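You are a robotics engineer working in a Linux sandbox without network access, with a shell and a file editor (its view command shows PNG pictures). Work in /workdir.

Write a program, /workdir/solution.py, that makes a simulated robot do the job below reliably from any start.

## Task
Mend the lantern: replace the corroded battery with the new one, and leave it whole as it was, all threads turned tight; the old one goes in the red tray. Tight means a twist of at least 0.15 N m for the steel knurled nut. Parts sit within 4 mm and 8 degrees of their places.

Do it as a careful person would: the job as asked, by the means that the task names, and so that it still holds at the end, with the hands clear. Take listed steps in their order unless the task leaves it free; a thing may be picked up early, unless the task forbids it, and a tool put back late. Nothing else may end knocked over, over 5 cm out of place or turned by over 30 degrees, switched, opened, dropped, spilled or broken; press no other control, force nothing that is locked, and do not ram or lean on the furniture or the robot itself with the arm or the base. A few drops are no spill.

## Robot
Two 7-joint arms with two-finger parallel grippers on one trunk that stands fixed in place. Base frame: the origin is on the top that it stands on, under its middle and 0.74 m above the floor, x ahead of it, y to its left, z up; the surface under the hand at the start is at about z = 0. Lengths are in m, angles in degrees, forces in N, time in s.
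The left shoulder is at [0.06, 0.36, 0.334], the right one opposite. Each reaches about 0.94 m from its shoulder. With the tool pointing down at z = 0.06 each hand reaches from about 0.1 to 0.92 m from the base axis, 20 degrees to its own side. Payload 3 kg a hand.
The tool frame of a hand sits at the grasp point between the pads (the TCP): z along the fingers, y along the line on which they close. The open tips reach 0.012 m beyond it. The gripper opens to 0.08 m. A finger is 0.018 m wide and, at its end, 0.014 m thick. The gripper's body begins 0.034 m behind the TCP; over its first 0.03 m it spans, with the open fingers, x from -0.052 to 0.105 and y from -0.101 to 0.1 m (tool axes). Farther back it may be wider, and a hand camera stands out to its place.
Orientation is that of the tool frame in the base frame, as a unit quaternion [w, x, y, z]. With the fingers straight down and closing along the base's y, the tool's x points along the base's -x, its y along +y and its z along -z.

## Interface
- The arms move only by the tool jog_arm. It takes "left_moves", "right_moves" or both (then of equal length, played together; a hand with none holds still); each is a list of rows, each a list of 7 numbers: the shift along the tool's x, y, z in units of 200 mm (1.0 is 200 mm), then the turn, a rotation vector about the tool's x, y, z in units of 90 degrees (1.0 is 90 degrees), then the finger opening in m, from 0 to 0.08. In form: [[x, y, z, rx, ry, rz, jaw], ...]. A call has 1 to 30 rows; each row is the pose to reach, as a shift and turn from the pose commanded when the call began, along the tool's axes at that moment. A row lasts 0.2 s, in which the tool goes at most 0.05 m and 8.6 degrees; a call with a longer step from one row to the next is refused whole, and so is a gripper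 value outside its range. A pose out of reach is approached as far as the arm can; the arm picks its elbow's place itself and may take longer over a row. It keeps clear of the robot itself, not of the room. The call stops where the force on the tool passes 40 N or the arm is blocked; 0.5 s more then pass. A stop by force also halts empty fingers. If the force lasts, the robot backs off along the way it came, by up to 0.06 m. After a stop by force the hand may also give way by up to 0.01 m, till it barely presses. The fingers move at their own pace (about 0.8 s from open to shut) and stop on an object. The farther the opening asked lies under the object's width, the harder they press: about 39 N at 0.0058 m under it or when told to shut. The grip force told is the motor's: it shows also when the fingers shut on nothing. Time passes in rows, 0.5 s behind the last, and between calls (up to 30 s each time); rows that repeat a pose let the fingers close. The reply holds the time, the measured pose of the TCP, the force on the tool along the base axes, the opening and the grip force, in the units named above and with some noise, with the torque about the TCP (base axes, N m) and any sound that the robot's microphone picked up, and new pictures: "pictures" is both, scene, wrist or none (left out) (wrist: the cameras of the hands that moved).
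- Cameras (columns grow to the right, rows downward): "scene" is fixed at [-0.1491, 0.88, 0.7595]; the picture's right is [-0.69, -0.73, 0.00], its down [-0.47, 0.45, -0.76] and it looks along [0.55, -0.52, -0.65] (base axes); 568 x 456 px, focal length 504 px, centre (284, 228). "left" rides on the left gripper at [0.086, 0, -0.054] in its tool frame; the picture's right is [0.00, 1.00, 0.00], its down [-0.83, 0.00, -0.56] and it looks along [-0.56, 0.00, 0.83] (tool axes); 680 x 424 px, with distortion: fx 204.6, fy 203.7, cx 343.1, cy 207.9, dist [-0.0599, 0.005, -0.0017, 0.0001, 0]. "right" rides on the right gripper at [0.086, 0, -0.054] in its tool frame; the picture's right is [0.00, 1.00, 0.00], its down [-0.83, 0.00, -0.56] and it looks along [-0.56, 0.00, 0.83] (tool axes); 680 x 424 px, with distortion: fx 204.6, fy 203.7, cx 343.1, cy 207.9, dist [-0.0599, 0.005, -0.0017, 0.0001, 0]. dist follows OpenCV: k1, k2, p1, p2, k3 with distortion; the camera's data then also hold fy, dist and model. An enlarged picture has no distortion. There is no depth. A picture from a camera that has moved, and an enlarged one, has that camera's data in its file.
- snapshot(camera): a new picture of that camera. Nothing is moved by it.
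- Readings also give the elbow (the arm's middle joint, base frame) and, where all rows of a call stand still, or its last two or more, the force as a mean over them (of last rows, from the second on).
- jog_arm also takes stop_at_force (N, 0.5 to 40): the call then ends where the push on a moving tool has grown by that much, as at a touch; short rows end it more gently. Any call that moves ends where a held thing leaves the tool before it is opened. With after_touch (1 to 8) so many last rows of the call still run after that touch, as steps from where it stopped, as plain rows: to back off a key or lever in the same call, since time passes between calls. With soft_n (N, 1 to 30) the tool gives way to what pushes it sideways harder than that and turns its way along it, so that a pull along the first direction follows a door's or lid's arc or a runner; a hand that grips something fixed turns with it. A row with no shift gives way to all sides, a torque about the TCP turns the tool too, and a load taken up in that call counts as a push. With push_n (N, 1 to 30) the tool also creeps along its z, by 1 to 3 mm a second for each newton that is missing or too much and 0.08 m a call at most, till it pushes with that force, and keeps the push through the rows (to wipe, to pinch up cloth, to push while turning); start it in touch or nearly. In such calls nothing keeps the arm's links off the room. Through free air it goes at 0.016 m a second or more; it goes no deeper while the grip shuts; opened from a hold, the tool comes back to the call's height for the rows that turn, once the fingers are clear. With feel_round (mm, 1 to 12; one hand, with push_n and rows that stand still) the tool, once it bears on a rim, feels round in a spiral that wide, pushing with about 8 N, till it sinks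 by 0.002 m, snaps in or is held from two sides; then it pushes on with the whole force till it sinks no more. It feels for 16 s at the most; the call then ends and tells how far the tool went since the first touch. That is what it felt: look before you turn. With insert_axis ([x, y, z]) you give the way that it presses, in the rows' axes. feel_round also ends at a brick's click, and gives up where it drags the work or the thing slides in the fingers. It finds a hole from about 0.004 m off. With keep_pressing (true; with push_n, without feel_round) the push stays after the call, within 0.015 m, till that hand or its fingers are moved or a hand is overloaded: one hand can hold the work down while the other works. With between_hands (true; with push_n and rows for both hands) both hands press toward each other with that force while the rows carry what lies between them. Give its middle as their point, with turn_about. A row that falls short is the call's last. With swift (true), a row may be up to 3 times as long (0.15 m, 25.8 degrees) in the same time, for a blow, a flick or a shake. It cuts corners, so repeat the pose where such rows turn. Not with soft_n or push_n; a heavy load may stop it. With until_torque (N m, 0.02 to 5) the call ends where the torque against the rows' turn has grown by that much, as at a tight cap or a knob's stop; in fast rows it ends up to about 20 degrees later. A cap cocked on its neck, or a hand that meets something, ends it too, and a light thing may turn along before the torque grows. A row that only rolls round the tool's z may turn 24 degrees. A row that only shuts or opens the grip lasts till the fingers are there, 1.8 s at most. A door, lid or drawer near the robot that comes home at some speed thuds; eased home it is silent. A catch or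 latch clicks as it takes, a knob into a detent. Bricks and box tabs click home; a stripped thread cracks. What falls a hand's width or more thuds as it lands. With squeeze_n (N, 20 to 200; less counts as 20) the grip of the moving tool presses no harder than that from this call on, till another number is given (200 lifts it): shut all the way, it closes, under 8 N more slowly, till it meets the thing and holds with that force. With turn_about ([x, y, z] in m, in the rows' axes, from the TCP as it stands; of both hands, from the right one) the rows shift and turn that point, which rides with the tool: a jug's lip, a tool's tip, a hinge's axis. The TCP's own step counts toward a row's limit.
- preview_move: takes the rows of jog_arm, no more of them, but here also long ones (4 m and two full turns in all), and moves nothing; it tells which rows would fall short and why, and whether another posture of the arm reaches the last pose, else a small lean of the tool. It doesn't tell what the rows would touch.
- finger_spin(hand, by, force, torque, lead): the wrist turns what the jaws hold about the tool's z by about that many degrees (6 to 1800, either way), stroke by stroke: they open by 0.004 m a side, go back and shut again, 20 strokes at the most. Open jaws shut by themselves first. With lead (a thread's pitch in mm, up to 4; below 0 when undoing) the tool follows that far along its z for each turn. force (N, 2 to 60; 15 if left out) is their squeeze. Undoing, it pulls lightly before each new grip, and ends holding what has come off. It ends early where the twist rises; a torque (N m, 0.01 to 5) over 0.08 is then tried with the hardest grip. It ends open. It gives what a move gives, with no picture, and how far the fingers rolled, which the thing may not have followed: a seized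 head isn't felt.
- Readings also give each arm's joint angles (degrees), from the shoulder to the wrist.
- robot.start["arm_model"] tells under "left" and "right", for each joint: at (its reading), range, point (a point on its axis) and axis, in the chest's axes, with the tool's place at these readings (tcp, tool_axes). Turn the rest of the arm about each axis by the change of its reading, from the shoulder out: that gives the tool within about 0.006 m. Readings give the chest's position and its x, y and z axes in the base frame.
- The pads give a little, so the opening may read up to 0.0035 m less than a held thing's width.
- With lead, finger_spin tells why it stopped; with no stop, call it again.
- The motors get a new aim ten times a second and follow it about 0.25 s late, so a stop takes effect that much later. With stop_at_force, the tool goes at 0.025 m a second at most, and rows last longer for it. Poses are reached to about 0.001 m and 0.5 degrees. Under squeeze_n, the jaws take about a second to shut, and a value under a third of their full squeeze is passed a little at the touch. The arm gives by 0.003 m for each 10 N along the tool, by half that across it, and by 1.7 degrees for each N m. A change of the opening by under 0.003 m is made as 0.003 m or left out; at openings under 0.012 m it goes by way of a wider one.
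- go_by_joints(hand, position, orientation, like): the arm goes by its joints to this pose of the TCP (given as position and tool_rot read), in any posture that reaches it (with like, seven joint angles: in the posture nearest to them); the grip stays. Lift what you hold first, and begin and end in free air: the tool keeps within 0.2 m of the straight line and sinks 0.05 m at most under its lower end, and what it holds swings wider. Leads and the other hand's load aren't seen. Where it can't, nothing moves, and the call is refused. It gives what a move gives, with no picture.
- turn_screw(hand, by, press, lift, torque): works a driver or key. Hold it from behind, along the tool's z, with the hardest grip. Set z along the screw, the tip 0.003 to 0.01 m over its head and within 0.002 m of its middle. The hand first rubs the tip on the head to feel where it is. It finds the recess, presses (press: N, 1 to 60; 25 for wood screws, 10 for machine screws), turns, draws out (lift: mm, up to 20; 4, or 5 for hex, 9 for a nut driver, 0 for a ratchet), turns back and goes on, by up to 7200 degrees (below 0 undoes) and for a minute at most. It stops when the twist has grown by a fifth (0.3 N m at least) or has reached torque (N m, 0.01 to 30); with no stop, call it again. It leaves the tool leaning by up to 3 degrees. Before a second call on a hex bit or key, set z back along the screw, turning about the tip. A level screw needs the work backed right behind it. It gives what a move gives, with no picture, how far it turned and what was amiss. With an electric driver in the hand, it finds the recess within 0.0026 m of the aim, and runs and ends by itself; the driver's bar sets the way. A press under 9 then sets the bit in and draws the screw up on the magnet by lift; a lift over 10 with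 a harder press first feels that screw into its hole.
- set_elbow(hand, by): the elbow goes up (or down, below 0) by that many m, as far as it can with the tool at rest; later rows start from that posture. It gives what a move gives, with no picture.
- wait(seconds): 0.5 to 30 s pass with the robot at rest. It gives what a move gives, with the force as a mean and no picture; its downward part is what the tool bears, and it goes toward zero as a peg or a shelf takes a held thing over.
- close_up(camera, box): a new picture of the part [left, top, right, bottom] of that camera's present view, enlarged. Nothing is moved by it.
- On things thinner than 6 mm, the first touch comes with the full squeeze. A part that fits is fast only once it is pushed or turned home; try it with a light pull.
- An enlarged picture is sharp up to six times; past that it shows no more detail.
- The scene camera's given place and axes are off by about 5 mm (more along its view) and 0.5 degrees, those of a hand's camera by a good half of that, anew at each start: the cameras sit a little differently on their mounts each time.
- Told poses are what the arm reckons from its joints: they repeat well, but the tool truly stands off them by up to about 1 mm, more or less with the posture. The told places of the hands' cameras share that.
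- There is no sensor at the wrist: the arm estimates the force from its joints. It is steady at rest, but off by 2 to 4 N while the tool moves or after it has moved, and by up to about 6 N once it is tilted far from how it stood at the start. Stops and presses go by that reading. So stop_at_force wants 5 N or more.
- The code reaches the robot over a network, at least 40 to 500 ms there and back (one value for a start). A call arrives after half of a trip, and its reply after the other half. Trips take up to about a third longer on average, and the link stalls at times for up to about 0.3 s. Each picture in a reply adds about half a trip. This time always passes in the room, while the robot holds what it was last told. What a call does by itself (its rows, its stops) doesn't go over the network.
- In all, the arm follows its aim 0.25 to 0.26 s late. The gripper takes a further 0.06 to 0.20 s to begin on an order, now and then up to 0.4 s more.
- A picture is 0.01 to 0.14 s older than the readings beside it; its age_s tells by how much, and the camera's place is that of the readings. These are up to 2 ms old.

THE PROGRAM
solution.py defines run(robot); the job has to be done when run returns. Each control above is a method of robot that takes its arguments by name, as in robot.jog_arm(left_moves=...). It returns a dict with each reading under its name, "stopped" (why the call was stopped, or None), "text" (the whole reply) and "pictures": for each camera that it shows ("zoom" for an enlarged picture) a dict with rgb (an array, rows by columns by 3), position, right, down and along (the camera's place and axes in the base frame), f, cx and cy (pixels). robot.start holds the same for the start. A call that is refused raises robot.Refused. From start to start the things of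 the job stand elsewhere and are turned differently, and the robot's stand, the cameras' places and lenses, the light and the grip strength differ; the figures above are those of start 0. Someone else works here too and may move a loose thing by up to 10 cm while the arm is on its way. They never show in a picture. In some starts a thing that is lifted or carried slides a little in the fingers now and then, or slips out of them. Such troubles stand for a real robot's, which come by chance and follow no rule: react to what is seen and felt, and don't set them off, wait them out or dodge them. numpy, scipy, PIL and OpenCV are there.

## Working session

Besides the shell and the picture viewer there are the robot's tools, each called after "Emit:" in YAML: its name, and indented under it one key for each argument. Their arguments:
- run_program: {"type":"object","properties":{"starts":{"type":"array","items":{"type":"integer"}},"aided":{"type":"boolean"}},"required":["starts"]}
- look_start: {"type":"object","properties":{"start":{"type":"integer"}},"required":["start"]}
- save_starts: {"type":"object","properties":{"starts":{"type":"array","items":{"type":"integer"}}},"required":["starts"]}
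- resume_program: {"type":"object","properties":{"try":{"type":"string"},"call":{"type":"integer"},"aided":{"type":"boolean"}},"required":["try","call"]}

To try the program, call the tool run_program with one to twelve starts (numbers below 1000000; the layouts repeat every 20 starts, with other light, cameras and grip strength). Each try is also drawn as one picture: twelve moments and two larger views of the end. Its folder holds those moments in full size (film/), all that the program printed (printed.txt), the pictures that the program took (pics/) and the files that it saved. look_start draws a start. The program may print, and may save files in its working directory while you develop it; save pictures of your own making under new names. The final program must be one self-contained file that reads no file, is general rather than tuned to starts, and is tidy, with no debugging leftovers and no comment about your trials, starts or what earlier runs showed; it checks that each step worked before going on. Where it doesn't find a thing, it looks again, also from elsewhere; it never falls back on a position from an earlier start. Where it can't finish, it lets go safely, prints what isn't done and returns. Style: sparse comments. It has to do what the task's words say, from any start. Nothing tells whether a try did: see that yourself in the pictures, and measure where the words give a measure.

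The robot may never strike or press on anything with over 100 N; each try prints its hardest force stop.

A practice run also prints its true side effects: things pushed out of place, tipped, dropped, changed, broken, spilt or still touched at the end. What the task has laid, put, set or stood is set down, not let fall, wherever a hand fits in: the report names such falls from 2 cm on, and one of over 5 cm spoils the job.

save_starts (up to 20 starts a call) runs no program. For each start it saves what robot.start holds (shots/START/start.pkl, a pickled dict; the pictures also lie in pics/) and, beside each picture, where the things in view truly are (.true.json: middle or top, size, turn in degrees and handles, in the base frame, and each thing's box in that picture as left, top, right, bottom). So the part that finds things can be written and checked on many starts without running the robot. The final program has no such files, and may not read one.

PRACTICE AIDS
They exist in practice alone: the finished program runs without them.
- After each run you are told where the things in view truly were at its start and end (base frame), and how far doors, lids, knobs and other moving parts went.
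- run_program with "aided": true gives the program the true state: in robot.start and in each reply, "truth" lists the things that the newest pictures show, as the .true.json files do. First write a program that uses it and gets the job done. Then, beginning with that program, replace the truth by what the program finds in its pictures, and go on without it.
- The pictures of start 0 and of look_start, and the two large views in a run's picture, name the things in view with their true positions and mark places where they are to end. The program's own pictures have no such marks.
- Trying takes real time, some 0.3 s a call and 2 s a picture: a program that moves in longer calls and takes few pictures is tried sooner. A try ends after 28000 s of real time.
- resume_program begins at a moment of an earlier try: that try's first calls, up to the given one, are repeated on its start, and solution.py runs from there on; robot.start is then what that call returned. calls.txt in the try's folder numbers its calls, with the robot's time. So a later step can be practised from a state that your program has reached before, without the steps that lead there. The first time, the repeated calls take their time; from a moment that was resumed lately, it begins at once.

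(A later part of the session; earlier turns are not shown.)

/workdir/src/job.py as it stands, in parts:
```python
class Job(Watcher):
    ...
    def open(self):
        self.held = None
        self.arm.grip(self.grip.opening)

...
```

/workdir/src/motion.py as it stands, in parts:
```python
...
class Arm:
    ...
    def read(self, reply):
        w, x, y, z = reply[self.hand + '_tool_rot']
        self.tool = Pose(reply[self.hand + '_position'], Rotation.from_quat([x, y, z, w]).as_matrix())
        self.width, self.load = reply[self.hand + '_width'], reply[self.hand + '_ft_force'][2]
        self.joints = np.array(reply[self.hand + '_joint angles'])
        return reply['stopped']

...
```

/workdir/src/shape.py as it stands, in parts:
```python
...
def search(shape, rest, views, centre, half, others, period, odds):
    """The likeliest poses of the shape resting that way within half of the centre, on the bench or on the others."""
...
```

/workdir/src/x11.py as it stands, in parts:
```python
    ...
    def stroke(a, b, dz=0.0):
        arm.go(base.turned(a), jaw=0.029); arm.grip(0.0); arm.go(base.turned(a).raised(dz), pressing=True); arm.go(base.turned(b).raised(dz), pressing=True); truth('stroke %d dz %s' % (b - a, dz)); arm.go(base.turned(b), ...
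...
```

```bash
cd /workdir && cat story.sh tn.sh; ./story.sh 041_start198 | cut -c1-220 | tail -40; grep -n "WRENCH\|fit_lantern" runs/041_start198/trace.txt | awk -F: '$1>800' | cut -c1-130 | head -150
```

```text
#!/bin/sh
# story.sh run_start : one line per drop
awk '/^  #/{n=substr($1,2)} /^DROP/{printf "\n#%s %s %s", n, substr($2,1,6), substr($0,index($0,"["))} /^    cands/&&/half 0.025/{match($0,/\[[^[]*\[[^]]*\]/); x=substr($0,RSTART+1,RLENGTH-1); gsub(/ +/," ",x); printf " {%s}", x} /^DRAG/{printf " DRAG"} /^    grip regrasp/{printf " G"} /^    grip skew/{printf " K"} /^MOVE_LANTERN/{printf " ML"} /fit .* see_on_studs/{printf " studs%s",$NF} /^!! Trouble/&&!/slip$/&&!/as it lay/{printf " !%s(%s)", n, substr($0,12,34)} /leant/{printf " LEANT"} END{print ""}' /workdir/runs/$1/trace.txt | cut -c1-${2:-330}
#!/bin/sh
# tn.sh run_start from to [width]
grep -v "T \(leaflet\|red bolt\|long\|blue\)" /workdir/runs/$1/trace.txt | awk -v a="$2" -v b="$3" '$1 ~ /^#[0-9]+$/ {n=substr($1,2)+0} n>=a && n<=b' | sed "s/stopped in row \([0-9]*\) (left hand): //; s/{'stop_at_force': \([0-9]*\)}/sf\1/; s/ tz [-0-9.]*//; s/the force on the tool changed/touch/" | cut -c1-${4:-170}
 ML !154(the hand met something on its way)
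#199 contac [0.4104 0.2692 0.06  ] {0.57 0.68 r0 [411 271 23]} G !228(stopped in row 12 (left hand): the) {0.55 0.64 r0 [228 635 6]} G {0.54 0.80 r0 [420 530 52]}
806:    fit LIDDED fit_lantern [ 0.4139  0.3911 -0.    ] yaw -80.4 tilt 0.0 moved [-1.2 -0.7  0. ] -1.2 share 0.80 
830:    fit LIDDED fit_lantern [ 0.414  0.391 -0.   ] yaw -80.5 tilt 0.0 moved [ 0.1 -0.1  0. ] -0.1 share 0.78 
844:    fit LIDDED fit_lantern [ 0.4127  0.3915 -0.    ] yaw -81.4 tilt 0.0 moved [-1.3  0.5  0. ] -0.8 share 0.77 
853:    fit LIDDED fit_lantern [ 0.4129  0.3915 -0.    ] yaw -81.4 tilt 0.0 moved [0.2 0.  0. ] -0.0 share 0.74 
859:    fit LIDDED fit_lantern [ 0.4126  0.3923 -0.    ] yaw -81.9 tilt 0.0 moved [-0.2  0.8  0. ] -0.5 share 0.77 
868:    fit LIDDED fit_lantern [ 0.4127  0.3924 -0.    ] yaw -81.9 tilt 0.0 moved [0.  0.2 0. ] -0.0 share 0.77 
876:    fit LIDDED fit_lantern [ 0.4123  0.3928 -0.    ] yaw -81.8 tilt 0.0 moved [-0.3  0.4  0. ] 0.1 share 0.72 
884:    fit LIDDED fit_lantern [0.4122 0.3931 0.    ] yaw -82.2 tilt 0.0 moved [-0.2  0.3  0. ] -0.4 share 0.76 
891:    fit LIDDED fit_lantern [0.4119 0.3942 0.    ] yaw -82.4 tilt 0.0 moved [-0.3  1.1  0. ] -0.2 share 0.77 
900:    fit LIDDED fit_lantern [0.4115 0.3947 0.    ] yaw -82.6 tilt 0.0 moved [-0.3  0.5  0. ] -0.3 share 0.78 
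909:    fit LIDDED fit_lantern [0.4118 0.3962 0.    ] yaw -82.6 tilt 0.0 moved [0.3 1.5 0. ] 0.0 share 0.76 
910:WRENCH nut t1051
920:    fit LIDDED fit_lantern [0.4121 0.3967 0.    ] yaw -83.1 tilt 0.0 moved [0.3 0.5 0. ] -0.5 share 0.78 
927:    fit LIDDED fit_lantern [0.4122 0.3967 0.    ] yaw -83.0 tilt 0.0 moved [ 0.  0. -0.] 0.1 share 0.76 
933:    fit LIDDED fit_lantern [ 0.4121  0.397  -0.    ] yaw -83.1 tilt 0.0 moved [-0.1  0.3 -0. ] -0.1 share 0.80 
937:    fit LIDDED fit_lantern [ 0.4122  0.3971 -0.    ] yaw -83.1 tilt 0.0 moved [ 0.2  0.1 -0. ] 0.0 share 0.80 
941:    fit LIDDED fit_lantern [ 0.4124  0.3972 -0.    ] yaw -83.1 tilt 0.0 moved [0.2 0.1 0. ] 0.0 share 0.82 
945:    fit LIDDED fit_lantern [ 0.4126  0.3974 -0.    ] yaw -83.1 tilt 0.0 moved [0.2 0.2 0. ] -0.1 share 0.86 
951:    fit LIDDED fit_lantern [ 0.4127  0.3976 -0.    ] yaw -83.4 tilt 0.0 moved [0.  0.2 0. ] -0.2 share 0.87 
958:    fit LIDDED fit_lantern [ 0.4125  0.3978 -0.    ] yaw -83.8 tilt 0.0 moved [-0.1  0.2 -0. ] -0.4 share 0.80 
963:    fit LIDDED fit_lantern [ 0.4124  0.3974 -0.    ] yaw -83.6 tilt 0.0 moved [-0.2 -0.4 -0. ] 0.2 share 0.78 
966:WRENCH nut t1072
976:    fit LIDDED fit_lantern [ 0.4115  0.3981 -0.    ] yaw -84.9 tilt 0.0 moved [-0.9  0.7  0. ] -1.3 share 0.76 
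984:    fit LIDDED fit_lantern [ 0.4104  0.3992 -0.    ] yaw -87.6 tilt 0.0 moved [-1.1  1.1 -0. ] -2.8 share 0.71 
992:    fit LIDDED fit_lantern [ 0.4091  0.3998 -0.    ] yaw -90.0 tilt 0.0 moved [-1.3  0.6 -0. ] -2.4 share 0.80 
1000:    fit LIDDED fit_lantern [ 0.406   0.4001 -0.    ] yaw -94.7 tilt 0.0 moved [-3.1  0.3 -0. ] -4.6 share 0.81 
1005:    fit LIDDED fit_lantern [ 0.4061  0.4003 -0.    ] yaw -94.7 tilt 0.0 moved [0.2 0.2 0. ] -0.0 share 0.81 
1010:    fit LIDDED fit_lantern [ 0.4063  0.4003 -0.    ] yaw -94.6 tilt 0.0 moved [ 0.2 -0.1  0. ] 0.0 share 0.82 
1014:    fit LIDDED fit_lantern [ 0.4063  0.4001 -0.    ] yaw -94.9 tilt 0.0 moved [-0.  -0.2  0. ] -0.3 share 0.83 
1018:    fit LIDDED fit_lantern [ 0.4064  0.4003 -0.    ] yaw -95.0 tilt 0.0 moved [0.1 0.2 0. ] -0.1 share 0.82 
1023:    fit LIDDED fit_lantern [ 0.4065  0.4003 -0.    ] yaw -94.7 tilt 0.0 moved [ 0.1 -0.   0. ] 0.3 share 0.79 
1026:WRENCH nut t1091
1037:    fit LIDDED fit_lantern [ 0.4064  0.4003 -0.    ] yaw -95.5 tilt 0.0 moved [-0.1  0.   0. ] -0.8 share 0.73 
1047:    fit LIDDED fit_lantern [ 0.4059  0.4009 -0.    ] yaw -96.6 tilt 0.0 moved [-0.6  0.6 -0. ] -1.2 share 0.75 
1057:    fit LIDDED fit_lantern [ 0.404   0.4025 -0.    ] yaw -99.4 tilt 0.0 moved [-1.8  1.7 -0. ] -2.7 share 0.76 
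1067:    fit LIDDED fit_lantern [ 0.4027  0.4041 -0.    ] yaw -102.2 tilt 0.0 moved [-1.4  1.5  0. ] -2.8 share 0.80 
1071:    fit LIDDED fit_lantern [ 0.4027  0.404  -0.    ] yaw -102.3 tilt 0.0 moved [ 0.  -0.1  0. ] -0.1 share 0.78 
1076:    fit LIDDED fit_lantern [ 0.4028  0.4039 -0.    ] yaw -102.4 tilt 0.0 moved [ 0.2 -0.1  0. ] -0.1 share 0.85 
1084:    fit LIDDED fit_lantern [ 0.4031  0.4043 -0.    ] yaw -102.6 tilt 0.0 moved [0.3 0.4 0. ] -0.2 share 0.83 
1089:    fit LIDDED fit_lantern [ 0.4029  0.4046 -0.    ] yaw -102.6 tilt 0.0 moved [-0.2  0.3  0. ] 0.0 share 0.80 
1093:    fit LIDDED fit_lantern [ 0.403   0.4043 -0.    ] yaw -102.7 tilt 0.0 moved [ 0.1 -0.3 -0. ] -0.1 share 0.77 
1096:WRENCH nut t1111
1107:    fit LIDDED fit_lantern [ 0.4031  0.4038 -0.    ] yaw -103.7 tilt 0.0 moved [ 0.1 -0.4  0. ] -1.0 share 0.74 
1117:    fit LIDDED fit_lantern [ 0.4014  0.4057 -0.    ] yaw -106.7 tilt 0.0 moved [-1.7  1.9  0. ] -3.0 share 0.75 
1125:    fit LIDDED fit_lantern [ 0.4015  0.4061 -0.    ] yaw -107.0 tilt 0.0 moved [0.1 0.4 0. ] -0.3 share 0.76 
1135:    fit LIDDED fit_lantern [ 0.4001  0.4071 -0.    ] yaw -109.4 tilt 0.0 moved [-1.3  1.   0. ] -2.4 share 0.82 
1142:    fit LIDDED fit_lantern [ 0.4002  0.4073 -0.    ] yaw -109.5 tilt 0.0 moved [0.1 0.2 0. ] -0.1 share 0.81 
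1146:    fit LIDDED fit_lantern [ 0.3999  0.4072 -0.    ] yaw -109.6 tilt 0.0 moved [-0.2 -0.1  0. ] -0.1 share 0.82 
1151:    fit LIDDED fit_lantern [ 0.4001  0.4074 -0.    ] yaw -109.7 tilt 0.0 moved [0.2 0.2 0. ] -0.1 share 0.84 
1156:    fit LIDDED fit_lantern [ 0.4001  0.4074 -0.    ] yaw -109.7 tilt 0.0 moved [-0.1 -0.1  0. ] -0.0 share 0.80 
1159:    fit LIDDED fit_lantern [ 0.3997  0.4073 -0.    ] yaw -109.6 tilt 0.0 moved [-0.3 -0.  -0. ] 0.1 share 0.78 
1162:WRENCH nut t1131
1173:    fit LIDDED fit_lantern [ 0.3999  0.4069 -0.    ] yaw -110.8 tilt 0.0 moved [ 0.2 -0.4  0. ] -1.1 share 0.75 
1183:    fit LIDDED fit_lantern [ 0.3989  0.4085 -0.    ] yaw -112.6 tilt 0.0 moved [-1.   1.6 -0. ] -1.8 share 0.73 
1189:    fit LIDDED fit_lantern [ 0.3989  0.4087 -0.    ] yaw -112.9 tilt 0.0 moved [-0.   0.2 -0. ] -0.3 share 0.78 
1199:    fit LIDDED fit_lantern [ 0.3979  0.4094 -0.    ] yaw -114.5 tilt 0.0 moved [-1.   0.6  0. ] -1.6 share 0.82 
1205:    fit LIDDED fit_lantern [ 0.3979  0.4096 -0.    ] yaw -114.7 tilt 0.0 moved [-0.   0.2  0. ] -0.2 share 0.82 
1209:    fit LIDDED fit_lantern [ 0.3979  0.4098 -0.    ] yaw -114.7 tilt 0.0 moved [-0.   0.2  0. ] -0.0 share 0.82 
1214:    fit LIDDED fit_lantern [ 0.3983  0.4098 -0.    ] yaw -114.8 tilt 0.0 moved [0.4 0.1 0. ] -0.1 share 0.86 
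1217:    fit LIDDED fit_lantern [ 0.3982  0.41   -0.    ] yaw -114.9 tilt 0.0 moved [-0.1  0.1  0. ] -0.0 share 0.80 
1222:    fit LIDDED fit_lantern [ 0.398   0.4099 -0.    ] yaw -114.7 tilt 0.0 moved [-0.2 -0.1 -0. ] 0.1 share 0.76 
1225:WRENCH nut t1151
1237:    fit LIDDED fit_lantern [ 0.3978  0.4098 -0.    ] yaw -115.8 tilt 0.0 moved [-0.2 -0.1  0. ] -1.1 share 0.72 
1247:    fit LIDDED fit_lantern [ 0.3965  0.4115 -0.    ] yaw -118.8 tilt 0.0 moved [-1.3  1.7 -0. ] -3.0 share 0.74 
1251:    fit LIDDED fit_lantern [ 0.3962  0.4121 -0.    ] yaw -119.3 tilt 0.0 moved [-0.3  0.6  0. ] -0.5 share 0.72 
1254:    fit LIDDED fit_lantern [ 0.3965  0.4118 -0.    ] yaw -119.1 tilt 0.0 moved [ 0.3 -0.3 -0. ] 0.2 share 0.78 
1264:    fit LIDDED fit_lantern [ 0.3916  0.4148 -0.    ] yaw -126.8 tilt 0.0 moved [-4.9  3.  -0. ] -7.8 share 0.83 
1276:    fit LIDDED fit_lantern [ 0.3902  0.4143 -0.    ] yaw -127.0 tilt 0.0 moved [-1.4 -0.5  0. ] -0.2 share 0.77 
1282:    fit LIDDED fit_lantern [ 0.3904  0.4143 -0.    ] yaw -127.1 tilt 0.0 moved [ 0.2 -0.   0. ] -0.0 share 0.88 
1297:    fit LIDDED fit_lantern [0.2686 0.3635 0.    ] yaw -70.9 tilt 0.0 moved [-0.2  0.4  0. ] 0.1 share 0.86 
```

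```bash
cd /workdir && cat src/parts.py | head -90; cat src/x9.py
```

```text
STUD, STUD_TOP, CLEAR = 43, 0.147, 0.162
THREAD, LEAD = 2160, 0.001
STROKE, GAIN = 40, 77.5
HOVER, PUSH = 0.06, 0.0105
REGRASP = 3
PROBES = [turn('z', 360 * k / n)[:, 0] * radius for radius, n in ((0.0009, 6), (0.0018, 12), (0.003, 12)) for k in range(n)]


def holes(colour, radius, *heights, xs=(-STUD, STUD)):
    return [(colour, ring(x, radius, z)[::-1]) for x in xs for z in heights]


def lamp(*profile):
    return lathe(0, *profile)[:, [0, 2, 1]] * [1, -1, 1] + [0, 0, 40.4]


BATTERY = Shape([('casing', box(23.45, 23.45, (0, 100), 1.9)), *[('steel', lathe(x, (3, 100), (3, 104.9))) for x in (-13, 13)]],
                [('red', patch((-21.1, -5), 19.1, 100))])
BODY = Shape([('orange', box(51.35, 28.75, (0, 78))), ('orange', lamp((23, 28.75), (37, 60.9))),
              ('dark', lamp((39.3, 60.9), (39.3, 74.9))),
              *[('steel', lathe(x, (2.95, 78), (2.95, 145.9), (2.45, 146.7))) for x in (-STUD, STUD)]],
             [('dark', patch((-24.4, 24.4), 24.4, 78)), ('red', patch((-37.8, -27.8), 20, 78))])
BRIDGE = Shape([('green', box(48.6, 10.05, (0, 12)))],
               holes('green', 3.6, 0, 12) + holes('green', 4.6, 12, xs=(-13, 13))
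               + [('copper', patch(x, 4.1, 12)) for x in ((-39.1, -17.9), (17.9, 39.1))])
HOOD = Shape([('orange', box(52.75, 28.85, (0, 47)))], [*holes('orange', 4.25, 47), ('orange', patch((-50.15, 50.15), 26.25, 0)[::-1])])
HANDLE = Shape([('dark', box(51.8, 11.85, (0, 6))), ('dark', box(6.5, 39.5, (0, 6))),
                *[('dark', box(6.5, y, (6, 31))) for y in ((32.7, 39.5), (-39.5, -32.7))],
                ('dark', box(7.75, 41.8, (30.3, 43.9), 3.2))], holes('dark', 3.5, 0, 6))
NUT = Shape([('steel', lathe(0, (10.55, 2.65), (10.55, 14))), ('steel', lathe(0, (6, 0), (6, 2.65)))],
            holes('steel', 3.05, 0, 14, xs=(0,)))
TRAY = Shape([('red', np.vstack([box(65, 58, (0, 30)), box(58, 65, (0, 30)), box(63, 63, (0, 30))]))])
HOLLOW_TRAY = Shape([('red', box(62, 62, (0, 4)))]
                    + [('red', box((59, 65), 63, (0, 30)) @ turn('z', yaw)) for yaw in range(0, 360, 90)])
FILLING = Shape([('casing', box(42, 42, (0, 110)))])


@lru_cache
def joined(*parts):
    def moved(items, part):
        return [(colour, points + part.seat.p * 1000) for colour, points in items]
    return Shape([item for part in parts for item in moved(part.shape.pieces, part)])


def hand_shape(opening):
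    y = opening * 500
    pad = box(9.5, (y, y + 14.5), (-9, 12))
    knuckle = np.vstack([box(9.5, (y + 4, y + 14.5), (-9, -8)), box(11, (y + 12, y + 26), (-24, -22))])
    root = box(12, (y + 2, y + 27), (-38, -23))
    fingers = [piece * [1, side, 1] for piece in (pad, knuckle, root) for side in (1, -1)]
    return Shape([('casing', piece) for piece in (*fingers, box((-30, 22), 100, (-90, -36)))])


def plates(*items):
    """Points on level plates, each given by its centre, half sizes and height."""
    spaced = [[np.linspace(c - h, c + h, int(h / 0.011) + 2) for c, h in zip(centre, half)] + [[z]] for centre, half, z in items]
    return np.vstack([np.stack(np.meshgrid(*axes), -1).reshape(-1, 3) for axes in spaced])


FINGER = plates(((0, 0.007), (0.009, 0.007), 0.012), ((0, 0.017), (0.009, 0.009), -0.01))
PALM = plates(((0, 0), (0.027, 0.103), -0.035), ((-0.04, 0), (0.012, 0.018), -0.044), ((0.083, 0), (0.023, 0.02), -0.053),
              ((0.11, 0), (0.008, 0.02), -0.088), *[((-0.04, 0.04), (0.03, 0.03), z) for z in (-0.118, -0.138)],
              *[((0, 0), (half, half), z) for half, z in ((0.045, -0.09), (0.045, -0.12), (0.06, -0.16), (0.06, -0.2), (0.07, -0.24))])
HAND = np.vstack([FINGER, FINGER * [1, -1, 1], PALM])
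OPENS = np.outer(np.repeat([0.5, -0.5, 0], [len(FINGER), len(FINGER), len(PALM)]), [0, 1, 0])


def hand_points(opening):
    """The hand's underside in the tool frame."""
    return HAND + np.multiply.outer(opening, OPENS)


def strain(tool, opening):
    """The cost of a leaning hand; without bound where it would meet the bench."""
    lean, lowest = lean_of(tool.R), tool.place(hand_points(opening))[..., 2].min(-1)
    return np.where((lean < 1.1) & (lowest > 0.002), 0.3 * lean ** 2 + 2 * lean ** 4, np.inf)


def between_fingers(shape, tool):
    """How far the shape reaches up between the fingers, and how wide it is there."""
    across, aside, deep = np.moveaxis(tool.local(shape.cloud), -1, 0)
    return -deep.min(-1), 2 * np.max(np.abs(aside) * (np.abs(across) < 0.014) * (deep < 0.016), -1)


class Grip(Pose):
    """The tool's pose on a part, the width between the pads there, and the cost of so poor a hold; or a stack of grips."""

    def __init__(self, p, R, width, cost=0.0, play=0.012):


QUIET = True
RNG = np.random.default_rng()
_sd = Job.set_down
DONE = []
def _on_carton(self, release, rest):
    part = self.held
    chosen_parts = [self.nuts[1], (self.bridge, self.handle)[int(self.home.p[0] * 1000) % 2]]
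    if part in chosen_parts and part not in DONE:
        DONE.append(part)
        c = [t for t in sum(STATE['alltruth'], []) if 'carton' in t['name']][-1]['centre']
        gap = self.room(part)
        poses = [standing(c[0] + RNG.uniform(-.008, .008), c[1] + RNG.uniform(-.015, .015), 0.06, yaw) for yaw in range(0, 360, 15)]
        pose = min(poses, key=lambda p: float(self.effort(gap, p @ self.grip, self.grip.opening)) + RNG.random() * 0.05)
        goal = pose @ self.grip
        self.travel(goal)
        self.lower(goal.raised(-0.041))
        tr('DROP', part.name, pose.p)
        self.arm.grip(self.grip.opening)
        self.arm.go(self.arm.aim.raised(0.1), step=0.02)
        self.arm.grip(0.0)
        raise Trouble('slip')
    return _sd(self, release, rest)
Job.set_down = _on_carton
```

```bash
cd /workdir && ./tn.sh 041_start198 150 156 220; echo; ./tn.sh 041_start198 222 232 260; echo; ./story.sh 041_start204; grep -n "passed" runs/041_start204/trace.txt | cut -c1-300; cat t30.py; cat t24.py
```

```text
  #150 t340 jog7 sf6 [0.4213, 0.3427, 0.1592] yaw -74.0 tilt 0.2 f [-1.4, 0.2, -1.6] w 0.0206 q [-24 -14  29]  
  #151 snapshot 
      T contact bridge (0.41, 0.384, 0.111, -74.0, 0)
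      T steel knurled nut (0.43, 0.18, 0.007, 124.0, 0) (0.421, 0.342, 0.151, 117.0, 0)
    parking [0.44   0.5999 0.    ] rest 0 tip 0 lean 0 cz 0.0 effort 0.00 0.8s
  #152 t342 jog4  [0.4216, 0.3427, 0.1782] yaw -74.0 tilt 0.2 f [0.1, -0.7, -1.2] w 0.0206 q [-23 -18  28]  
  #153 t345 jog11  [0.4109, 0.2721, 0.1874] yaw 0.0 tilt 0.3 f [0.2, -0.9, 1.0] w 0.0206 q [-30 -24  49]  
  #154 t349 jog3 sf15 [0.4106, 0.272, 0.1127] yaw 0.3 tilt 0.6 f [0.6, -0.6, 0.7] w 0.0206 q [-44  -5  61] STOP touch  
!! Trouble the hand met something on its way
RECOVER t349
FREE_HAND t349
PARK t349
    parking [0.44   0.5999 0.    ] rest 0 tip 0 lean 0 cz 0.0 effort 0.00 0.4s
SET_DOWN t349
  #155 t354 jog13  [0.4406, 0.6, 0.206] yaw -20.1 tilt 0.7 f [0.2, 0.3, 0.9] w 0.0206 q [-52  -5  20]  
  #156 t361 jog4 sf15 [0.44, 0.6013, 0.0555] yaw -20.1 tilt 0.2 f [-0.1, 0.1, -0.1] w 0.0206 q [-51  19  16]  

  #222 t521 jog1  [0.3791, 0.2381, 0.0775] yaw -135.0 tilt 9.9 f [0.0, -2.9, 0.7] w 0.031 q [-81 -12 112]  
  #223 t524 jog12 sf7 [0.3835, 0.2434, 0.0334] yaw -135.0 tilt 9.9 f [-0.1, -1.2, 2.2] w 0.031 q [-121  -18  151]  
  #224 t526 jog2  [0.3835, 0.2435, 0.0335] yaw -135.0 tilt 9.9 f [-0.1, -1.2, 2.4] w 0.0193 q [-121  -18  151]  
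  #225 t527 jog4  [0.3836, 0.2435, 0.0533] yaw -135.1 tilt 9.8 f [0.7, -0.4, -0.4] w 0.0193 q [-108  -14  138]  
SET_DOWN t527
  #226 t531 jog16  [0.256, 0.6165, 0.1871] yaw -40.0 tilt 0.3 f [1.3, -1.1, 0.5] w 0.0195 q [-78 -28  31]  
  #227 t536 jog3 sf15 [0.2566, 0.6168, 0.0721] yaw -40.2 tilt 0.5 f [1.4, -0.3, 0.9] w 0.0193 q [-90   3  34]  
  #228 t539 jog24 sf6 [0.2566, 0.6178, 0.0455] yaw -40.1 tilt 0.1 f [1.1, -1.8, 0.2] w 0.0 q [-80  11  17] STOP the held thing left the tool; 
!! Trouble the held thing left the tool; the commanded pose is now the measured one
RECOVER t539
FREE_HAND t539
  #229 t540 jog1  [0.2566, 0.6175, 0.0456] yaw -40.1 tilt 0.0 f [0.7, -1.7, -0.1] w 0.0 q [-80  11  17]  
  #230 t541 jog2  [0.2566, 0.6175, 0.0456] yaw -40.1 tilt 0.0 f [0.7, -1.7, -0.2] w 0.0079 q [-80  11  17]  
  #231 t543 jog5  [0.2571, 0.6179, 0.0855] yaw -40.1 tilt 0.0 f [-0.3, -0.6, 0.1] w 0.0079 q [-94  -1  43]  
FIND contact bridge t543
  #232 t547 jog16  [0.2532, 0.7062, 0.3301] yaw -111.1 tilt 0.1 f [2.4, -1.1, 1.2] w 0.0079 q [-72 -27  10]  

 ML !155(stopped in row 6 (left hand): the )
#200 contac [0.4012 0.28   0.06  ] {0.75 0.94 r0 [400 279 26]} G {0.86 1.00 r0 [420 701 6]} G {0.54 0.88 r0 [450 530 52]}
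297:  #155 t351 jog24 {'stop_at_force': 6} [0.4111, 0.2704, 0.0653] yaw 60.2 tilt 0.5 f [0.8, -0.1, 0.2] tz 0.01 w 0.0208 q [-100  -17  126] STOP stopped in row 6 (left hand): the force on the tool passed i stops so far: 1, the hardest at 40 N
298:!! Trouble stopped in row 6 (left hand): the force on the tool passed its limit at 40 N (the readings are from after the stop); the commanded pose is now the measured one
from t24 import *
import glob,re
for d in sorted(glob.glob('runs/03[156]_start*')):
    run=d[5:]; L=open(d+'/trace.txt').read()
    if 'RETURN_LANTERN' not in L: continue
    F=pickle.load(open(d+'/fits.pkl','rb'))
    call=int(re.findall(r'#(\d+) ',L[:L.index('RETURN_LANTERN',L.rindex('WRENCH'))])[-1])
    job,part=get(state_at(run,call))
    lid=[f for f in F if f['shape']=='LIDDED']; home,work=Pose(*lid[0]['out']),Pose(*lid[1]['out'])
    gap=job.room(job.body,*job.mounted)
    G=[Grip(UP * 0.162, down(90, pitch), 0.016, pitch / 5000, 0.022) for pitch in (0,25,30,35,40,45)]
    print(run,*['%s %4.0f %s'%((p.p[:2]*1000).round().astype(int),p.yaw,' '.join('%.1f'%job.effort(gap,p@g,g.opening) for g in G).replace('inf',' - ')) for p in (home,work,job.body.pose)],sep=' | ')
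from mc5 import *
def state_at(run,call):
    F=pickle.load(open(f'runs/{run}/fits.pkl','rb'))
    f=[f for f in F if f['by']=='see' and len(f['others'])==8 and f['call']<=call][-1]
    names=[o[0] for o in f['others']]
    k=[k for k in range(1,8) if ORDER[k]==f['shape'] and ORDER[:k]+ORDER[k+1:]==names][-1]
    poses=[(p,R) for _,p,R in f['others']]; poses.insert(k,f['out'])
    return run,k,poses,tuple(i for i in range(1,8) if np.linalg.norm((poses[i][0]-poses[0][0])[:2])<0.05)
def draw(job,part):
    h=np.max([job.bench.height,*[job.bench.cover(*t) for t in job.things()]],0)
    img=cv2.applyColorMap((np.sqrt(h/0.28)*255).astype(np.uint8),cv2.COLORMAP_JET); img[h==0]=255
    img[(h==0)&~job.handy(job.bench.cells)]=200
    gap=job.bench.room([*job.things(part),(FILLING,job.tray.pose)])
    spots,costs=job.spots(gap,job.bench.cells.reshape(-1,3),range(0,360,20),part.shape.cloud,[(part.grip,part.grip.opening)])
    img[job.bench.index(spots.p)]=(150,0,150); img[job.bench.index(spots.p[costs<2])]=(0,150,150);img[job.bench.index(spots.p[costs<1])]=(0,160,0)
    return cv2.resize(img[::-1,::-1],None,fx=3,fy=3,interpolation=0)
if __name__=='__main__':
    I=[]
    for run,word in (('035_start178','TAKE_OFF contact'),('031_start172','TAKE_OFF hood')):
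        import re
        call=int(re.search(r'#(\d+) snapshot',open(f'runs/{run}/trace.txt').read().split(word)[1])[1])
        job,part=get(state_at(run,call)); print(part.name); I.append(draw(job,part))
    cv2.imwrite('v/park.png',np.hstack(I))
```

```bash
cd /workdir && cat src/motion.py src/trace.py
```

```text
from contextlib import suppress
from functools import cached_property, lru_cache, partial
from itertools import product
from operator import itemgetter

import cv2
import numpy as np
from scipy import ndimage
from scipy.spatial import ConvexHull
from scipy.spatial.transform import Rotation

UP = np.array([0.0, 0.0, 1.0])
DOWN = np.diag([-1.0, 1.0, -1.0])


class Trouble(Exception):
    pass


def turn(axis, degrees):
    return Rotation.from_euler(axis, degrees, degrees=True).as_matrix()


def down(yaw, pitch=0.0):
    """Fingers down, hand camera looking toward yaw; pitch leans the wrist that way too."""
    return turn('z', yaw) @ turn('y', pitch) @ DOWN


def wrap(angle, period=360.0):
    return (angle + period / 2) % period - period / 2


def heading(v):
    return np.degrees(np.arctan2(v[..., 1], v[..., 0]))


def yaw_of(R):
    return heading(R[..., 1]) - 90


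def lean_of(R):
    return np.arccos(np.clip(-R[..., 2, 2], -1, 1))


def rotvec(R):
    return Rotation.from_matrix(R).as_rotvec()


def spin(v):
    return Rotation.from_rotvec(v).as_matrix()


class Pose:
    """A pose; for weighing many at once, p and R may be stacks."""

    def __init__(self, p, R=np.eye(3)):
        self.p, self.R = np.array(p, float), R

    def __matmul__(self, other):
        return Pose(self.p + (self.R @ other.p[..., None])[..., 0], self.R @ other.R)

    def __getitem__(self, index):
        return Pose(self.p[index], self.R[index])

    @property
    def origin(self):
        return self.p if self.p.ndim == 1 else self.p[:, None]

    def place(self, points):
        return np.asarray(points, float) @ np.swapaxes(self.R, -1, -2) + self.origin

    def local(self, points):
        return (np.asarray(points, float) - self.origin) @ self.R

    def inverse(self):
        return Pose(self.local(np.zeros(3)), self.R.T)

    def nudged(self, d):
        return Pose(self.p + d[:3], spin(d[3:]) @ self.R)

    def way_to(self, other):
        return np.concatenate([other.p - self.p, rotvec(other.R @ self.R.T)])

    def apart(self, other):
        """Distance and angle."""
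        d = self.way_to(other)
        return np.array([np.linalg.norm(d[:3]), np.degrees(np.linalg.norm(d[3:]))])

    def raised(self, height):
        return Pose(self.p + UP * height, self.R)

    def at_least(self, z):
        return self.raised(max(z - self.p[2], 0))

    def backed(self, length):
        return Pose(self.p - self.R[..., 2] * length, self.R)

    def turned(self, degrees):
        return Pose(self.p, turn('z', degrees) @ self.R)

    @property
    def yaw(self):
        return heading(self.R[:, 0])


def standing(x, y, z=0.0, yaw=0.0):
    return Pose([x, y, z], turn('z', yaw))


def every(places, turns):
    return Pose(np.repeat(places, len(turns), 0), np.tile(turns, (len(places), 1, 1)))


class Arm:
    WRIST, CRANK = 0.207, 0.088
    FOREARM = np.array([(inward, right, rise) for right in np.linspace(-0.07, 0.13, 7)
                        for inward, rise in ((0.03, -0.02), (0.05, -0.05), (0.09, -0.065), (0.14, -0.045), (0.18, -0.01))])

    def __init__(self, robot, hand):
        self.robot, self.hand, self.jaw = robot, hand, 0.08
        self.shoulder = np.add(robot.start['chest position'], robot.start['arm_model'][hand]['point'][0])
        self.mid_roll = -45 if hand == 'left' else 45
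        self.read(robot.start)
        self.aim = self.tool

    def read(self, reply):
        w, x, y, z = reply[self.hand + '_tool_rot']
        self.tool = Pose(reply[self.hand + '_position'], Rotation.from_quat([x, y, z, w]).as_matrix())
        self.width, self.load = reply[self.hand + '_width'], reply[self.hand + '_ft_force'][2]
        self.joints = np.array(reply[self.hand + '_joint angles'])
        return reply['stopped']

    def reaches(self, tool, margin=0.0):
        """Whether the tool can stand so, and come there from above."""
        to_shoulder = np.array([self.shoulder - tool.backed(self.WRIST).p - UP * rise for rise in np.linspace(0, 0.16, 5)])
        along = np.sum(to_shoulder * tool.R[..., 2], -1)
        span = np.hypot(along, np.sqrt(np.sum(to_shoulder ** 2, -1) - along ** 2) - self.CRANK)
        roll = wrap(yaw_of(tool.R) - heading(tool.p - self.shoulder) - self.mid_roll)
        within = (span > 0.219 + margin) & (span < 0.67 - margin) & (along > -0.75 * span)
        return within.all(0) & (np.abs(roll) < 154 - 800 * margin)

    def underside(self, tool, opening):
        """Points under the hand, the wrist and the forearm."""
        wrist = tool.backed(self.WRIST).p
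        inward = (self.shoulder - wrist) * [1, 1, 0]
        inward /= np.linalg.norm(inward, axis=-1, keepdims=True)
        axes = np.stack(np.broadcast_arrays(inward, np.cross(UP, inward), UP), -1)
        return np.concatenate([tool.place(hand_points(opening)), Pose(wrist, axes).place(self.FOREARM)], -2)

    def polar(self, pose):
        """The wrist's bearing, distance and height from the shoulder, the tool's lean, and its roll."""
        wrist = pose.backed(self.WRIST).p - self.shoulder
        R = turn('z', -heading(wrist)) @ pose.R
        lean = np.cross(R[:, 2], UP)
        lean /= np.sinc(lean_of(R) / np.pi)
        roll = wrap(yaw_of(spin(-lean) @ R) - self.mid_roll)
        return np.array([heading(wrist), np.hypot(*wrist[:2]), wrist[2], *lean, roll])

    def from_polar(self, bearing, distance, height, *lean_and_roll):
        *lean, roll = lean_and_roll
        arm = Pose(self.shoulder, turn('z', bearing)) @ Pose([distance, 0, height], spin(lean) @ down(roll + self.mid_roll))
        return arm.backed(-self.WRIST)

    def steps(self, way, step, arc=False):
        """Poses along the way, no more than step apart; with arc, the way leads round the shoulder."""
        poses = []
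        for start, end in zip(way, way[1:]):
            def pose(t):
                if arc:
                    return self.from_polar(*(self.polar(start) * (1 - t) + self.polar(end) * t))
                return start.nudged(start.way_to(end) * t)

            pace = 100 * np.max([pose(t).apart(pose(t + 0.01)) for t in (0, 0.5, 0.99)], 0)
            n = max(1, int(np.ceil(np.max(pace / [step, min(8.0, step * 400)]))))
            poses += [pose(k / n) for k in range(1, n + 1)]
        return poses

    def row(self, pose, jaw):
        step = self.aim.inverse() @ pose
        return [*(step.p / 0.2).tolist(), *(rotvec(step.R) / (np.pi / 2)).tolist(), float(jaw)]

    def jog(self, poses_and_jaws, pressing=False, **options):
        """Returns whether a touch ended the move. Rows count from the commanded pose, which aim keeps track of."""
        rows = [self.row(*item) for item in poses_and_jaws]
        stopped = self.read(self.robot.jog_arm(**{self.hand + '_moves': rows}, **options))
        self.aim, self.jaw = poses_and_jaws[-1]
        miss = np.max(self.aim.apart(self.tool) / [0.002, 1.7]) * (not pressing)
        self.aim = self.aim.nudged(self.aim.way_to(self.tool) * (1.0 if stopped or miss > 1 else 0.0 if pressing else 0.3))
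        if stopped and 'force on the tool changed' in stopped:
            return True
        if stopped or miss > 3:
            raise Trouble(stopped or 'the arm fell short')
        return False

    def go(self, *way, jaw=None, step=0.04, arc=False, **options):
        poses = self.steps([self.aim, *way], step, arc)
        jaw = self.jaw if jaw is None else jaw
        return any(self.jog([(pose, jaw) for pose in poses[k:k + 30]], **options) for k in range(0, len(poses), 30))

    def unwind(self, limit):
        """Back to the pose and posture of the start, if the shoulder has wound itself up beyond the limit."""
        if abs(self.joints[0]) > limit:
            self.go(self.aim.at_least(0.4))
            position, orientation, like = (self.robot.start[f'{self.hand}_{key}'] for key in ('position', 'tool_rot', 'joint angles'))
            self.read(self.robot.go_by_joints(hand=self.hand, position=position, orientation=orientation, like=like))
            self.aim = self.tool

    def grip(self, jaw):
        self.jog([(self.aim, jaw)] * 2)


import pickle, json, time, traceback, sys
TR = open('trace.txt', 'w', buffering=1)
QUIET = False
def tr(*a): print(*a, file=TR)
np.set_printoptions(precision=4, suppress=True, linewidth=200)
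STATE = dict(n=0, t=0, truth={}, job=None, pic=0, fits=[])
WATCH = ('orange lantern', 'new battery', 'lantern hood', 'lantern handle', 'steel knurled nut', 'red tray', 'corroded', 'contact', 'leaflet', 'red bolt', 'long valve', 'blue gauge')
def tilt_of(R): return np.degrees(np.arccos(np.clip(R[2, 2], -1, 1)))
class Proxy:
    def __init__(s, robot): s._r = robot; s.start = robot.start; s.Refused = robot.Refused
    def __getattr__(s, name):
        f = getattr(s._r, name)
        def call(**kw):
            rep = f(**kw); STATE['n'] += 1; STATE['t'] = rep.get('time', STATE['t'])
            extra = [l for l in rep['text'].split('\n') if not l.startswith(('time', 'left_', 'right_', 'chest')) and 'joints allow' not in l and l.strip()]
            opts = {k: v for k, v in kw.items() if not k.endswith('moves')}
            if name in ('snapshot', 'close_up'):
                STATE['pic'] = STATE['n']; STATE['last'] = list(rep['pictures'].values())[0]
                tr('  #%d %s' % (STATE['n'], name), opts.get('box', ''))
            elif 'left_position' in rep:
                w, x, y, z = rep['left_tool_rot']; R = Rotation.from_quat([x, y, z, w]).as_matrix()
                tr('  #%d t%.0f %s%d' % (STATE['n'], STATE['t'], name[:3], len(kw.get('left_moves', []))), opts or '', rep['left_position'], 'yaw %.1f tilt %.1f' % (wrap(yaw_of(R)), 180 - tilt_of(R)), 'f', rep['left_ft_force'], 'tz', rep['left_ft_torque'][2], 'w', rep['left_width'], 'q', np.round(rep['left_joint angles'][:3]).astype(int), ('STOP ' + str(rep['stopped'])[:60]) if rep['stopped'] else '', ' | '.join(l for l in extra if not l.startswith('stopped')))
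            else: tr('  #%d %s' % (STATE['n'], name), ' | '.join(extra))
            if name in ('snapshot', 'close_up'):
                now = {}; STATE.setdefault('alltruth', []).append([t for t in rep.get('truth', []) if 'centre' in t])
                for t in rep.get('truth', []):
                    if any(k in t['name'] for k in WATCH) and 'centre' in t: now.setdefault(t['name'], []).append((*t['centre'], t['yaw'], t['tilt']))
                    new = [e for e in v if e not in STATE['truth'].get(k, [])[-3:]]
                    if new: tr('      T', k, *new); STATE['truth'][k] = STATE['truth'].get(k, [])[-2:] + new if k in ('leaflet', 'steel knurled nut') else new
            return rep
        return call
def shape_name(shape):
    return next((k for k, v in globals().items() if v is shape), {6: 'HOODED', 11: 'LIDDED', 13: 'WHOLE'}.get(len(shape.pieces), 'OTHER'))
_fit = fit
def note_fit(by, shape, pose, out, share, views, others, calibrate=False):
    tr('    fit', shape_name(shape), by, out.p, 'yaw %.1f tilt %.1f' % (out.yaw, tilt_of(out.R)), 'moved', (1000 * (out.p - pose.p)).round(1), '%.1f' % wrap(out.yaw - pose.yaw), 'share %.2f' % share, ('mount %s' % (views[0].lens.mount * 1000).round(1)) if calibrate else '')
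    STATE['fits'].append(dict(call=STATE['n'], by=by, shape=shape_name(shape), start=(pose.p, pose.R), out=(out.p, out.R), share=share, mount=views[0].lens.mount.copy(), cast=views[0].lens.cast.copy(),
                              others=[(shape_name(s), p.p, p.R) for s, p in others], views=[getattr(v, 'call', None) for v in views], hands=[getattr(v, 'hand', None) for v in views]))
def fit(shape, pose, views, *a, **kw):
    out, share = _fit(shape, pose, views, *a, **kw)
    by = sys._getframe(1).f_code.co_name
    if by not in ('judge', '_best_fit', 'best_fit'): note_fit(by, shape, pose, out, share, views, kw.get('others', a[1] if len(a) > 1 else ()), kw.get('calibrate'))
    return out, share
_best_fit = best_fit
def best_fit(shape, guesses, view, *a, **kw):
    out, share = _best_fit(shape, guesses, view, *a, **kw)
    note_fit(sys._getframe(1).f_code.co_name, shape, guesses[0], out, share, [view], kw.get('others', a[1] if len(a) > 1 else ()))
    return out, share
_cands = Job.candidates
def _c(self, part, views, centre, half, rests, *a):
    t = time.process_time(); out = _cands(self, part, views, centre, half, rests, *a)
    def which(p): return int(np.argmax([r.R[2] @ p.R[2] for r in part.rests]))
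    tr('    cands', part.name, 'half', half[0], '%.1fs' % (time.process_time() - t), *['[%.2f %.2f r%d %s]' % (a, b, which(p), (p.place(part.shape.middle) * 1000).round().astype(int)) for a, b, p in out[:4]])
    STATE.setdefault('finds', []).append(dict(call=STATE['n'], part=self.parts.index(part), views=[v.call for v in views], hands=[v.hand for v in views], centre=centre, half=half, mount=self.lens.mount.copy(), cast=self.lens.cast.copy(),
        poses=[p.pose and (p.pose.p, p.pose.R) for p in self.parts], mounted=[self.parts.index(p) for p in self.mounted], truth=STATE.get('alltruth', [])[-3:]))
    return out
Job.candidates = _c
_next_grip = Job.next_grip
def _bg(self, part):
    t = time.process_time(); g, place = _next_grip(self, part)
    tool = part.pose @ g
    tr('    grip', 'plain' if g is part.grip else 'regrasp' if place else 'skew', (g.p * 1000).round(), 'w %.4f' % g.width, 'lean %.0f' % (180 - tilt_of(tool.R)), 'effort %.2f' % self.effort(self.room(part), tool, g.opening), '%.1fs' % (time.process_time() - t))
    if place: note_place(self, part, *place, g, g.opening, t)
    return g, place
Job.next_grip = _bg
def note_place(self, part, rel, rest, hold, opening, t):
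    tool = rel @ hold
    tr('    parking', rest.p, 'rest', int(np.argmax([r.R[2] @ rest.R[2] for r in part.rests])), 'tip %.0f' % rel.apart(rest)[1], 'lean %.0f' % (180 - tilt_of(tool.R)), 'cz %.1f' % (rest @ hold).R[2, 1], 'effort %.2f' % self.effort(self.room(part), tool, opening), '%.1fs' % (time.process_time() - t))
_parking = Job.free_place
def _pk(self, part, hold):
    t = time.process_time(); place = _parking(self, part, hold); note_place(self, part, *place, hold, hold.opening, t)
    return place
Job.free_place = _pk
def traced(name):
    f = getattr(Job, name)
    def g(self, *a, **kw):
        if name != 'picture': tr(name.upper(), *[x.name for x in a if isinstance(x, Part)], 't%.0f' % STATE['t'])
        out = f(self, *a, **kw)
        if name == 'picture': out.call = STATE['n']; out.hand = (self.arm.width, self.arm.tool.p, self.arm.tool.R)
        return out
    setattr(Job, name, g)
for _n in 'wrench picture survey calibrate move_lantern return_lantern take_off park pick_up put_on screw_on set_down find recover free_hand see_on_studs remove refit discard examine set_right lift square_up give_up fetch shift look_on_lantern'.split():
    if hasattr(Job, _n): traced(_n)
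_see_hold = Job.see_hold
def _sh(self):
    before = self.hold
    _see_hold(self)
    tr('    slide', ((self.hold.p - before.p) * 1000).round(1))
Job.see_hold = _sh
_init = Job.__init__
def _i(self, robot): _init(self, robot); STATE['job'] = self
Job.__init__ = _i
_tinit = Exception.__init__
def _t(self, *a): _tinit(self, *a); tr('!!', type(self).__name__, *a); QUIET or print('!! #%d' % STATE['n'], str(a[0])[:60])
Trouble.__init__ = _t
_run = run
def run(robot):
    try: _run(Proxy(robot))
    except Exception: tr(traceback.format_exc()); print(traceback.format_exc()[-600:])
    finally:
        pickle.dump(STATE['fits'], open('fits.pkl', 'wb')); pickle.dump(STATE.get('finds', []), open('finds.pkl', 'wb')); STATE['job'].bench and pickle.dump(STATE['job'].bench.height, open('height.pkl', 'wb')); print('t=%.0f calls=%d' % (STATE['t'], STATE['n']))
```

```bash
cd /workdir && cat > t36.py <<'EOF'
import glob,re,numpy as np
rows=[]
for d in sorted(glob.glob('runs/0[2-4]*_start*')):
    try: L=open(d+'/trace.txt').read().split('\n')
    except: continue
    sessions=[];cur=None;stroke=None;load=0
    for l in L:
        if l.startswith('SCREW_ON'): cur=[];sessions.append(cur);stroke=None
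        elif l.startswith('WRENCH'):
            if cur is not None: stroke=[];cur.append(stroke)
        elif re.match(r'[A-Z!]',l): cur=None;stroke=None
        elif l.startswith('  #') and ' f [' in l:
            load=float(re.search(r' f \[([^]]*)\]',l)[1].split(',')[2])
        elif 'fit_lantern' in l and stroke is not None and load>12:
            stroke.append(-float(re.search(r'moved \[[^]]*\] (\S+)',l)[1]))
    for s in sessions:
        if not s: continue
        tot=sum(sum(k) for k in s)
        rows.append((d[5:],s,tot))
print(len(rows))
T=np.array([r[2] for r in rows]); print(np.percentile(T,[10,50,75,90,95,99,100]))
for n,s,t in rows:
    if t>15: print(n,'%.0f'%t,' | '.join(' '.join('%.0f'%x if abs(x)>0.7 else '.' for x in k) for k in s))
print()
pre=[(sum(k[1:]),n,k) for n,s,t in rows for k in s[:-1]]
print(len(pre),np.round(sorted(p[0] for p in pre)[-60:],1))
EOF
python3 t36.py
```

```text
130
[ 6.89  13.7   17.65  20.81  23.22  27.117 44.3  ]
020_start0 15 . . . . . . . . . | . . . 1 4 3 . . 7
020_start0 21 . . . . . . 1 4 4 | 2 3 7
020_start11 25 . . . . . . 2 4 4 | . 2 4 8
020_start12 28 . . . . . . . . . | 2 2 3 . . . . . 3 | 2 3 4 8
020_start13 15 . . . . . . . . . | . 1 . . . 3 9
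020_start14 18 . . . . . . . . . | 2 . 2 . . . 4 8
020_start4 16 . . . . . . . . . | 1 3 2 8
024_start120 21 . . . . . . . | . . 2 . 5 3 9
024_start121 18 . . . . . . . . . | . . 2 1 . 2 3 9
024_start123 18 . . . . . . . . 4 | . . 3 3 6
024_start124 16 . 1 . . . . . . . | 1 3 . . 3 8
024_start125 21 . . . . . . . 4 5 | 2 4 5
024_start126 24 . . . . . . . . . | 1 3 . 3 5 10
024_start127 20 . . . . . . . . 1 | 2 5 . 1 9
024_start128 17 . . . . . . 4 2 9
024_start129 19 . . . . . . . . . | 3 4 . 2 8
024_start130 21 . . . . . . . . 2 | 2 2 . 3 3 8
024_start131 19 . . . . . . . 1 4 | . . 3 1 9
028_start142 18 . . . . . . . -1 . | . 2 . . 3 3 9
028_start143 24 . . . . . . . . . | 1 2 2 . 1 3 5 10
028_start144 23 . . . . . . . . . | 4 2 4 . . 5 9
028_start146 20 . . . . . . 1 . 4 | 2 2 3 . 6
028_start148 16 . . . . . . . . . | 2 2 3 . . 3 7
028_start150 16 . . . . . . . . . | 1 1 2 . 3 9
028_start151 18 . . . . . . . 5 5 | . 2 7
031_start161 16 . . . . . . . . 1 | 2 2 . 4 6
031_start163 22 . . . -1 . . . . . | . . 2 4 . . 3 5 9
031_start163 19 . . . . . 1 -1 . . | 3 3 4 9
031_start164 17 . . . . . . . . . | 2 3 . 4 8
031_start166 19 . . . . . . . . . | 1 2 2 . . 4 9
031_start167 20 . . . . . . . . . | . . 3 1 . . 2 4 . | . 9
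031_start167 18 . . . . . . 1 . 3 | 1 3 3 5
031_start172 16 . . . . . . . . . | 1 . . 3 3 8
035_start174 19 . . . . . . . . . | 3 3 . 4 7
035_start175 17 . . . . . . . . . | 2 4 1 9
035_start176 16 . . . . . . . . . | 2 . 1 2 . . 3 6
035_start177 15 . . . . . . . 3 4 | 1 . 6
035_start177 17 . . . . . . . . . | 2 2 1 . 2 3 6
036_start180 20 . . . . . . . . . | . 4 . 3 3 8
036_start180 17 . . . . . . . . . | 2 1 . 4 . . . 8
036_start194 18 . . . . . . . . 2 | . . 3 3 8
036_start195 19 . . . . . . | . 3 2 2 . 4 8
036_start196 19 . . . . . . . . 1 | 1 1 2 3 5 5
036_start197 16 . . . . . . . . . | . . . . . 5 4 8
036_start197 20 . . . . . . . . . | 2 2 2 . 2 3 8
036_start200 23 . . . . . . . -1 . | . . . 1 3 . 3 5 9
036_start211 18 . . . . . . . . . | 2 4 . 3 9
037_start195 15 . . . . . . . . . | . 3 5 . . 2 6
037_start201 15 . . . . . . . . . | . . . 2 . 2 5 7
037_start201 15 . . . . . . . . . | 3 3 2 . . . 8
037_start204 25 . . . . . . . . . | . . . 2 5 5 . . . | . 1 . 1 3 6
041_start198 44 . . . . . . . . . | 1 3 2 5 . . . . . | 1 1 3 3 . . . . . | 1 3 . 2 . . . . . | 1 2 . 2 . . . . . | 1 3 . . 8
041_start218 21 . . . . . . . 1 2 | 2 4 4 5

119 [ 0.5  0.5  0.5  0.6  0.6  0.7  0.8  0.8  0.9  0.9  0.9  1.   1.   1.1
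  1.1  1.1  1.1  1.2  1.2  1.2  1.3  1.3  1.3  1.5  1.5  1.7  1.7  1.7
  1.8  1.8  1.8  1.9  1.9  2.1  2.1  2.3  2.4  2.6  2.7  2.9  3.9  4.
  4.1  4.4  4.4  4.8  4.9  5.4  5.9  7.1  7.2  7.5  8.   9.2  9.2  9.9
 10.2 10.2 11.4 13.6]
```

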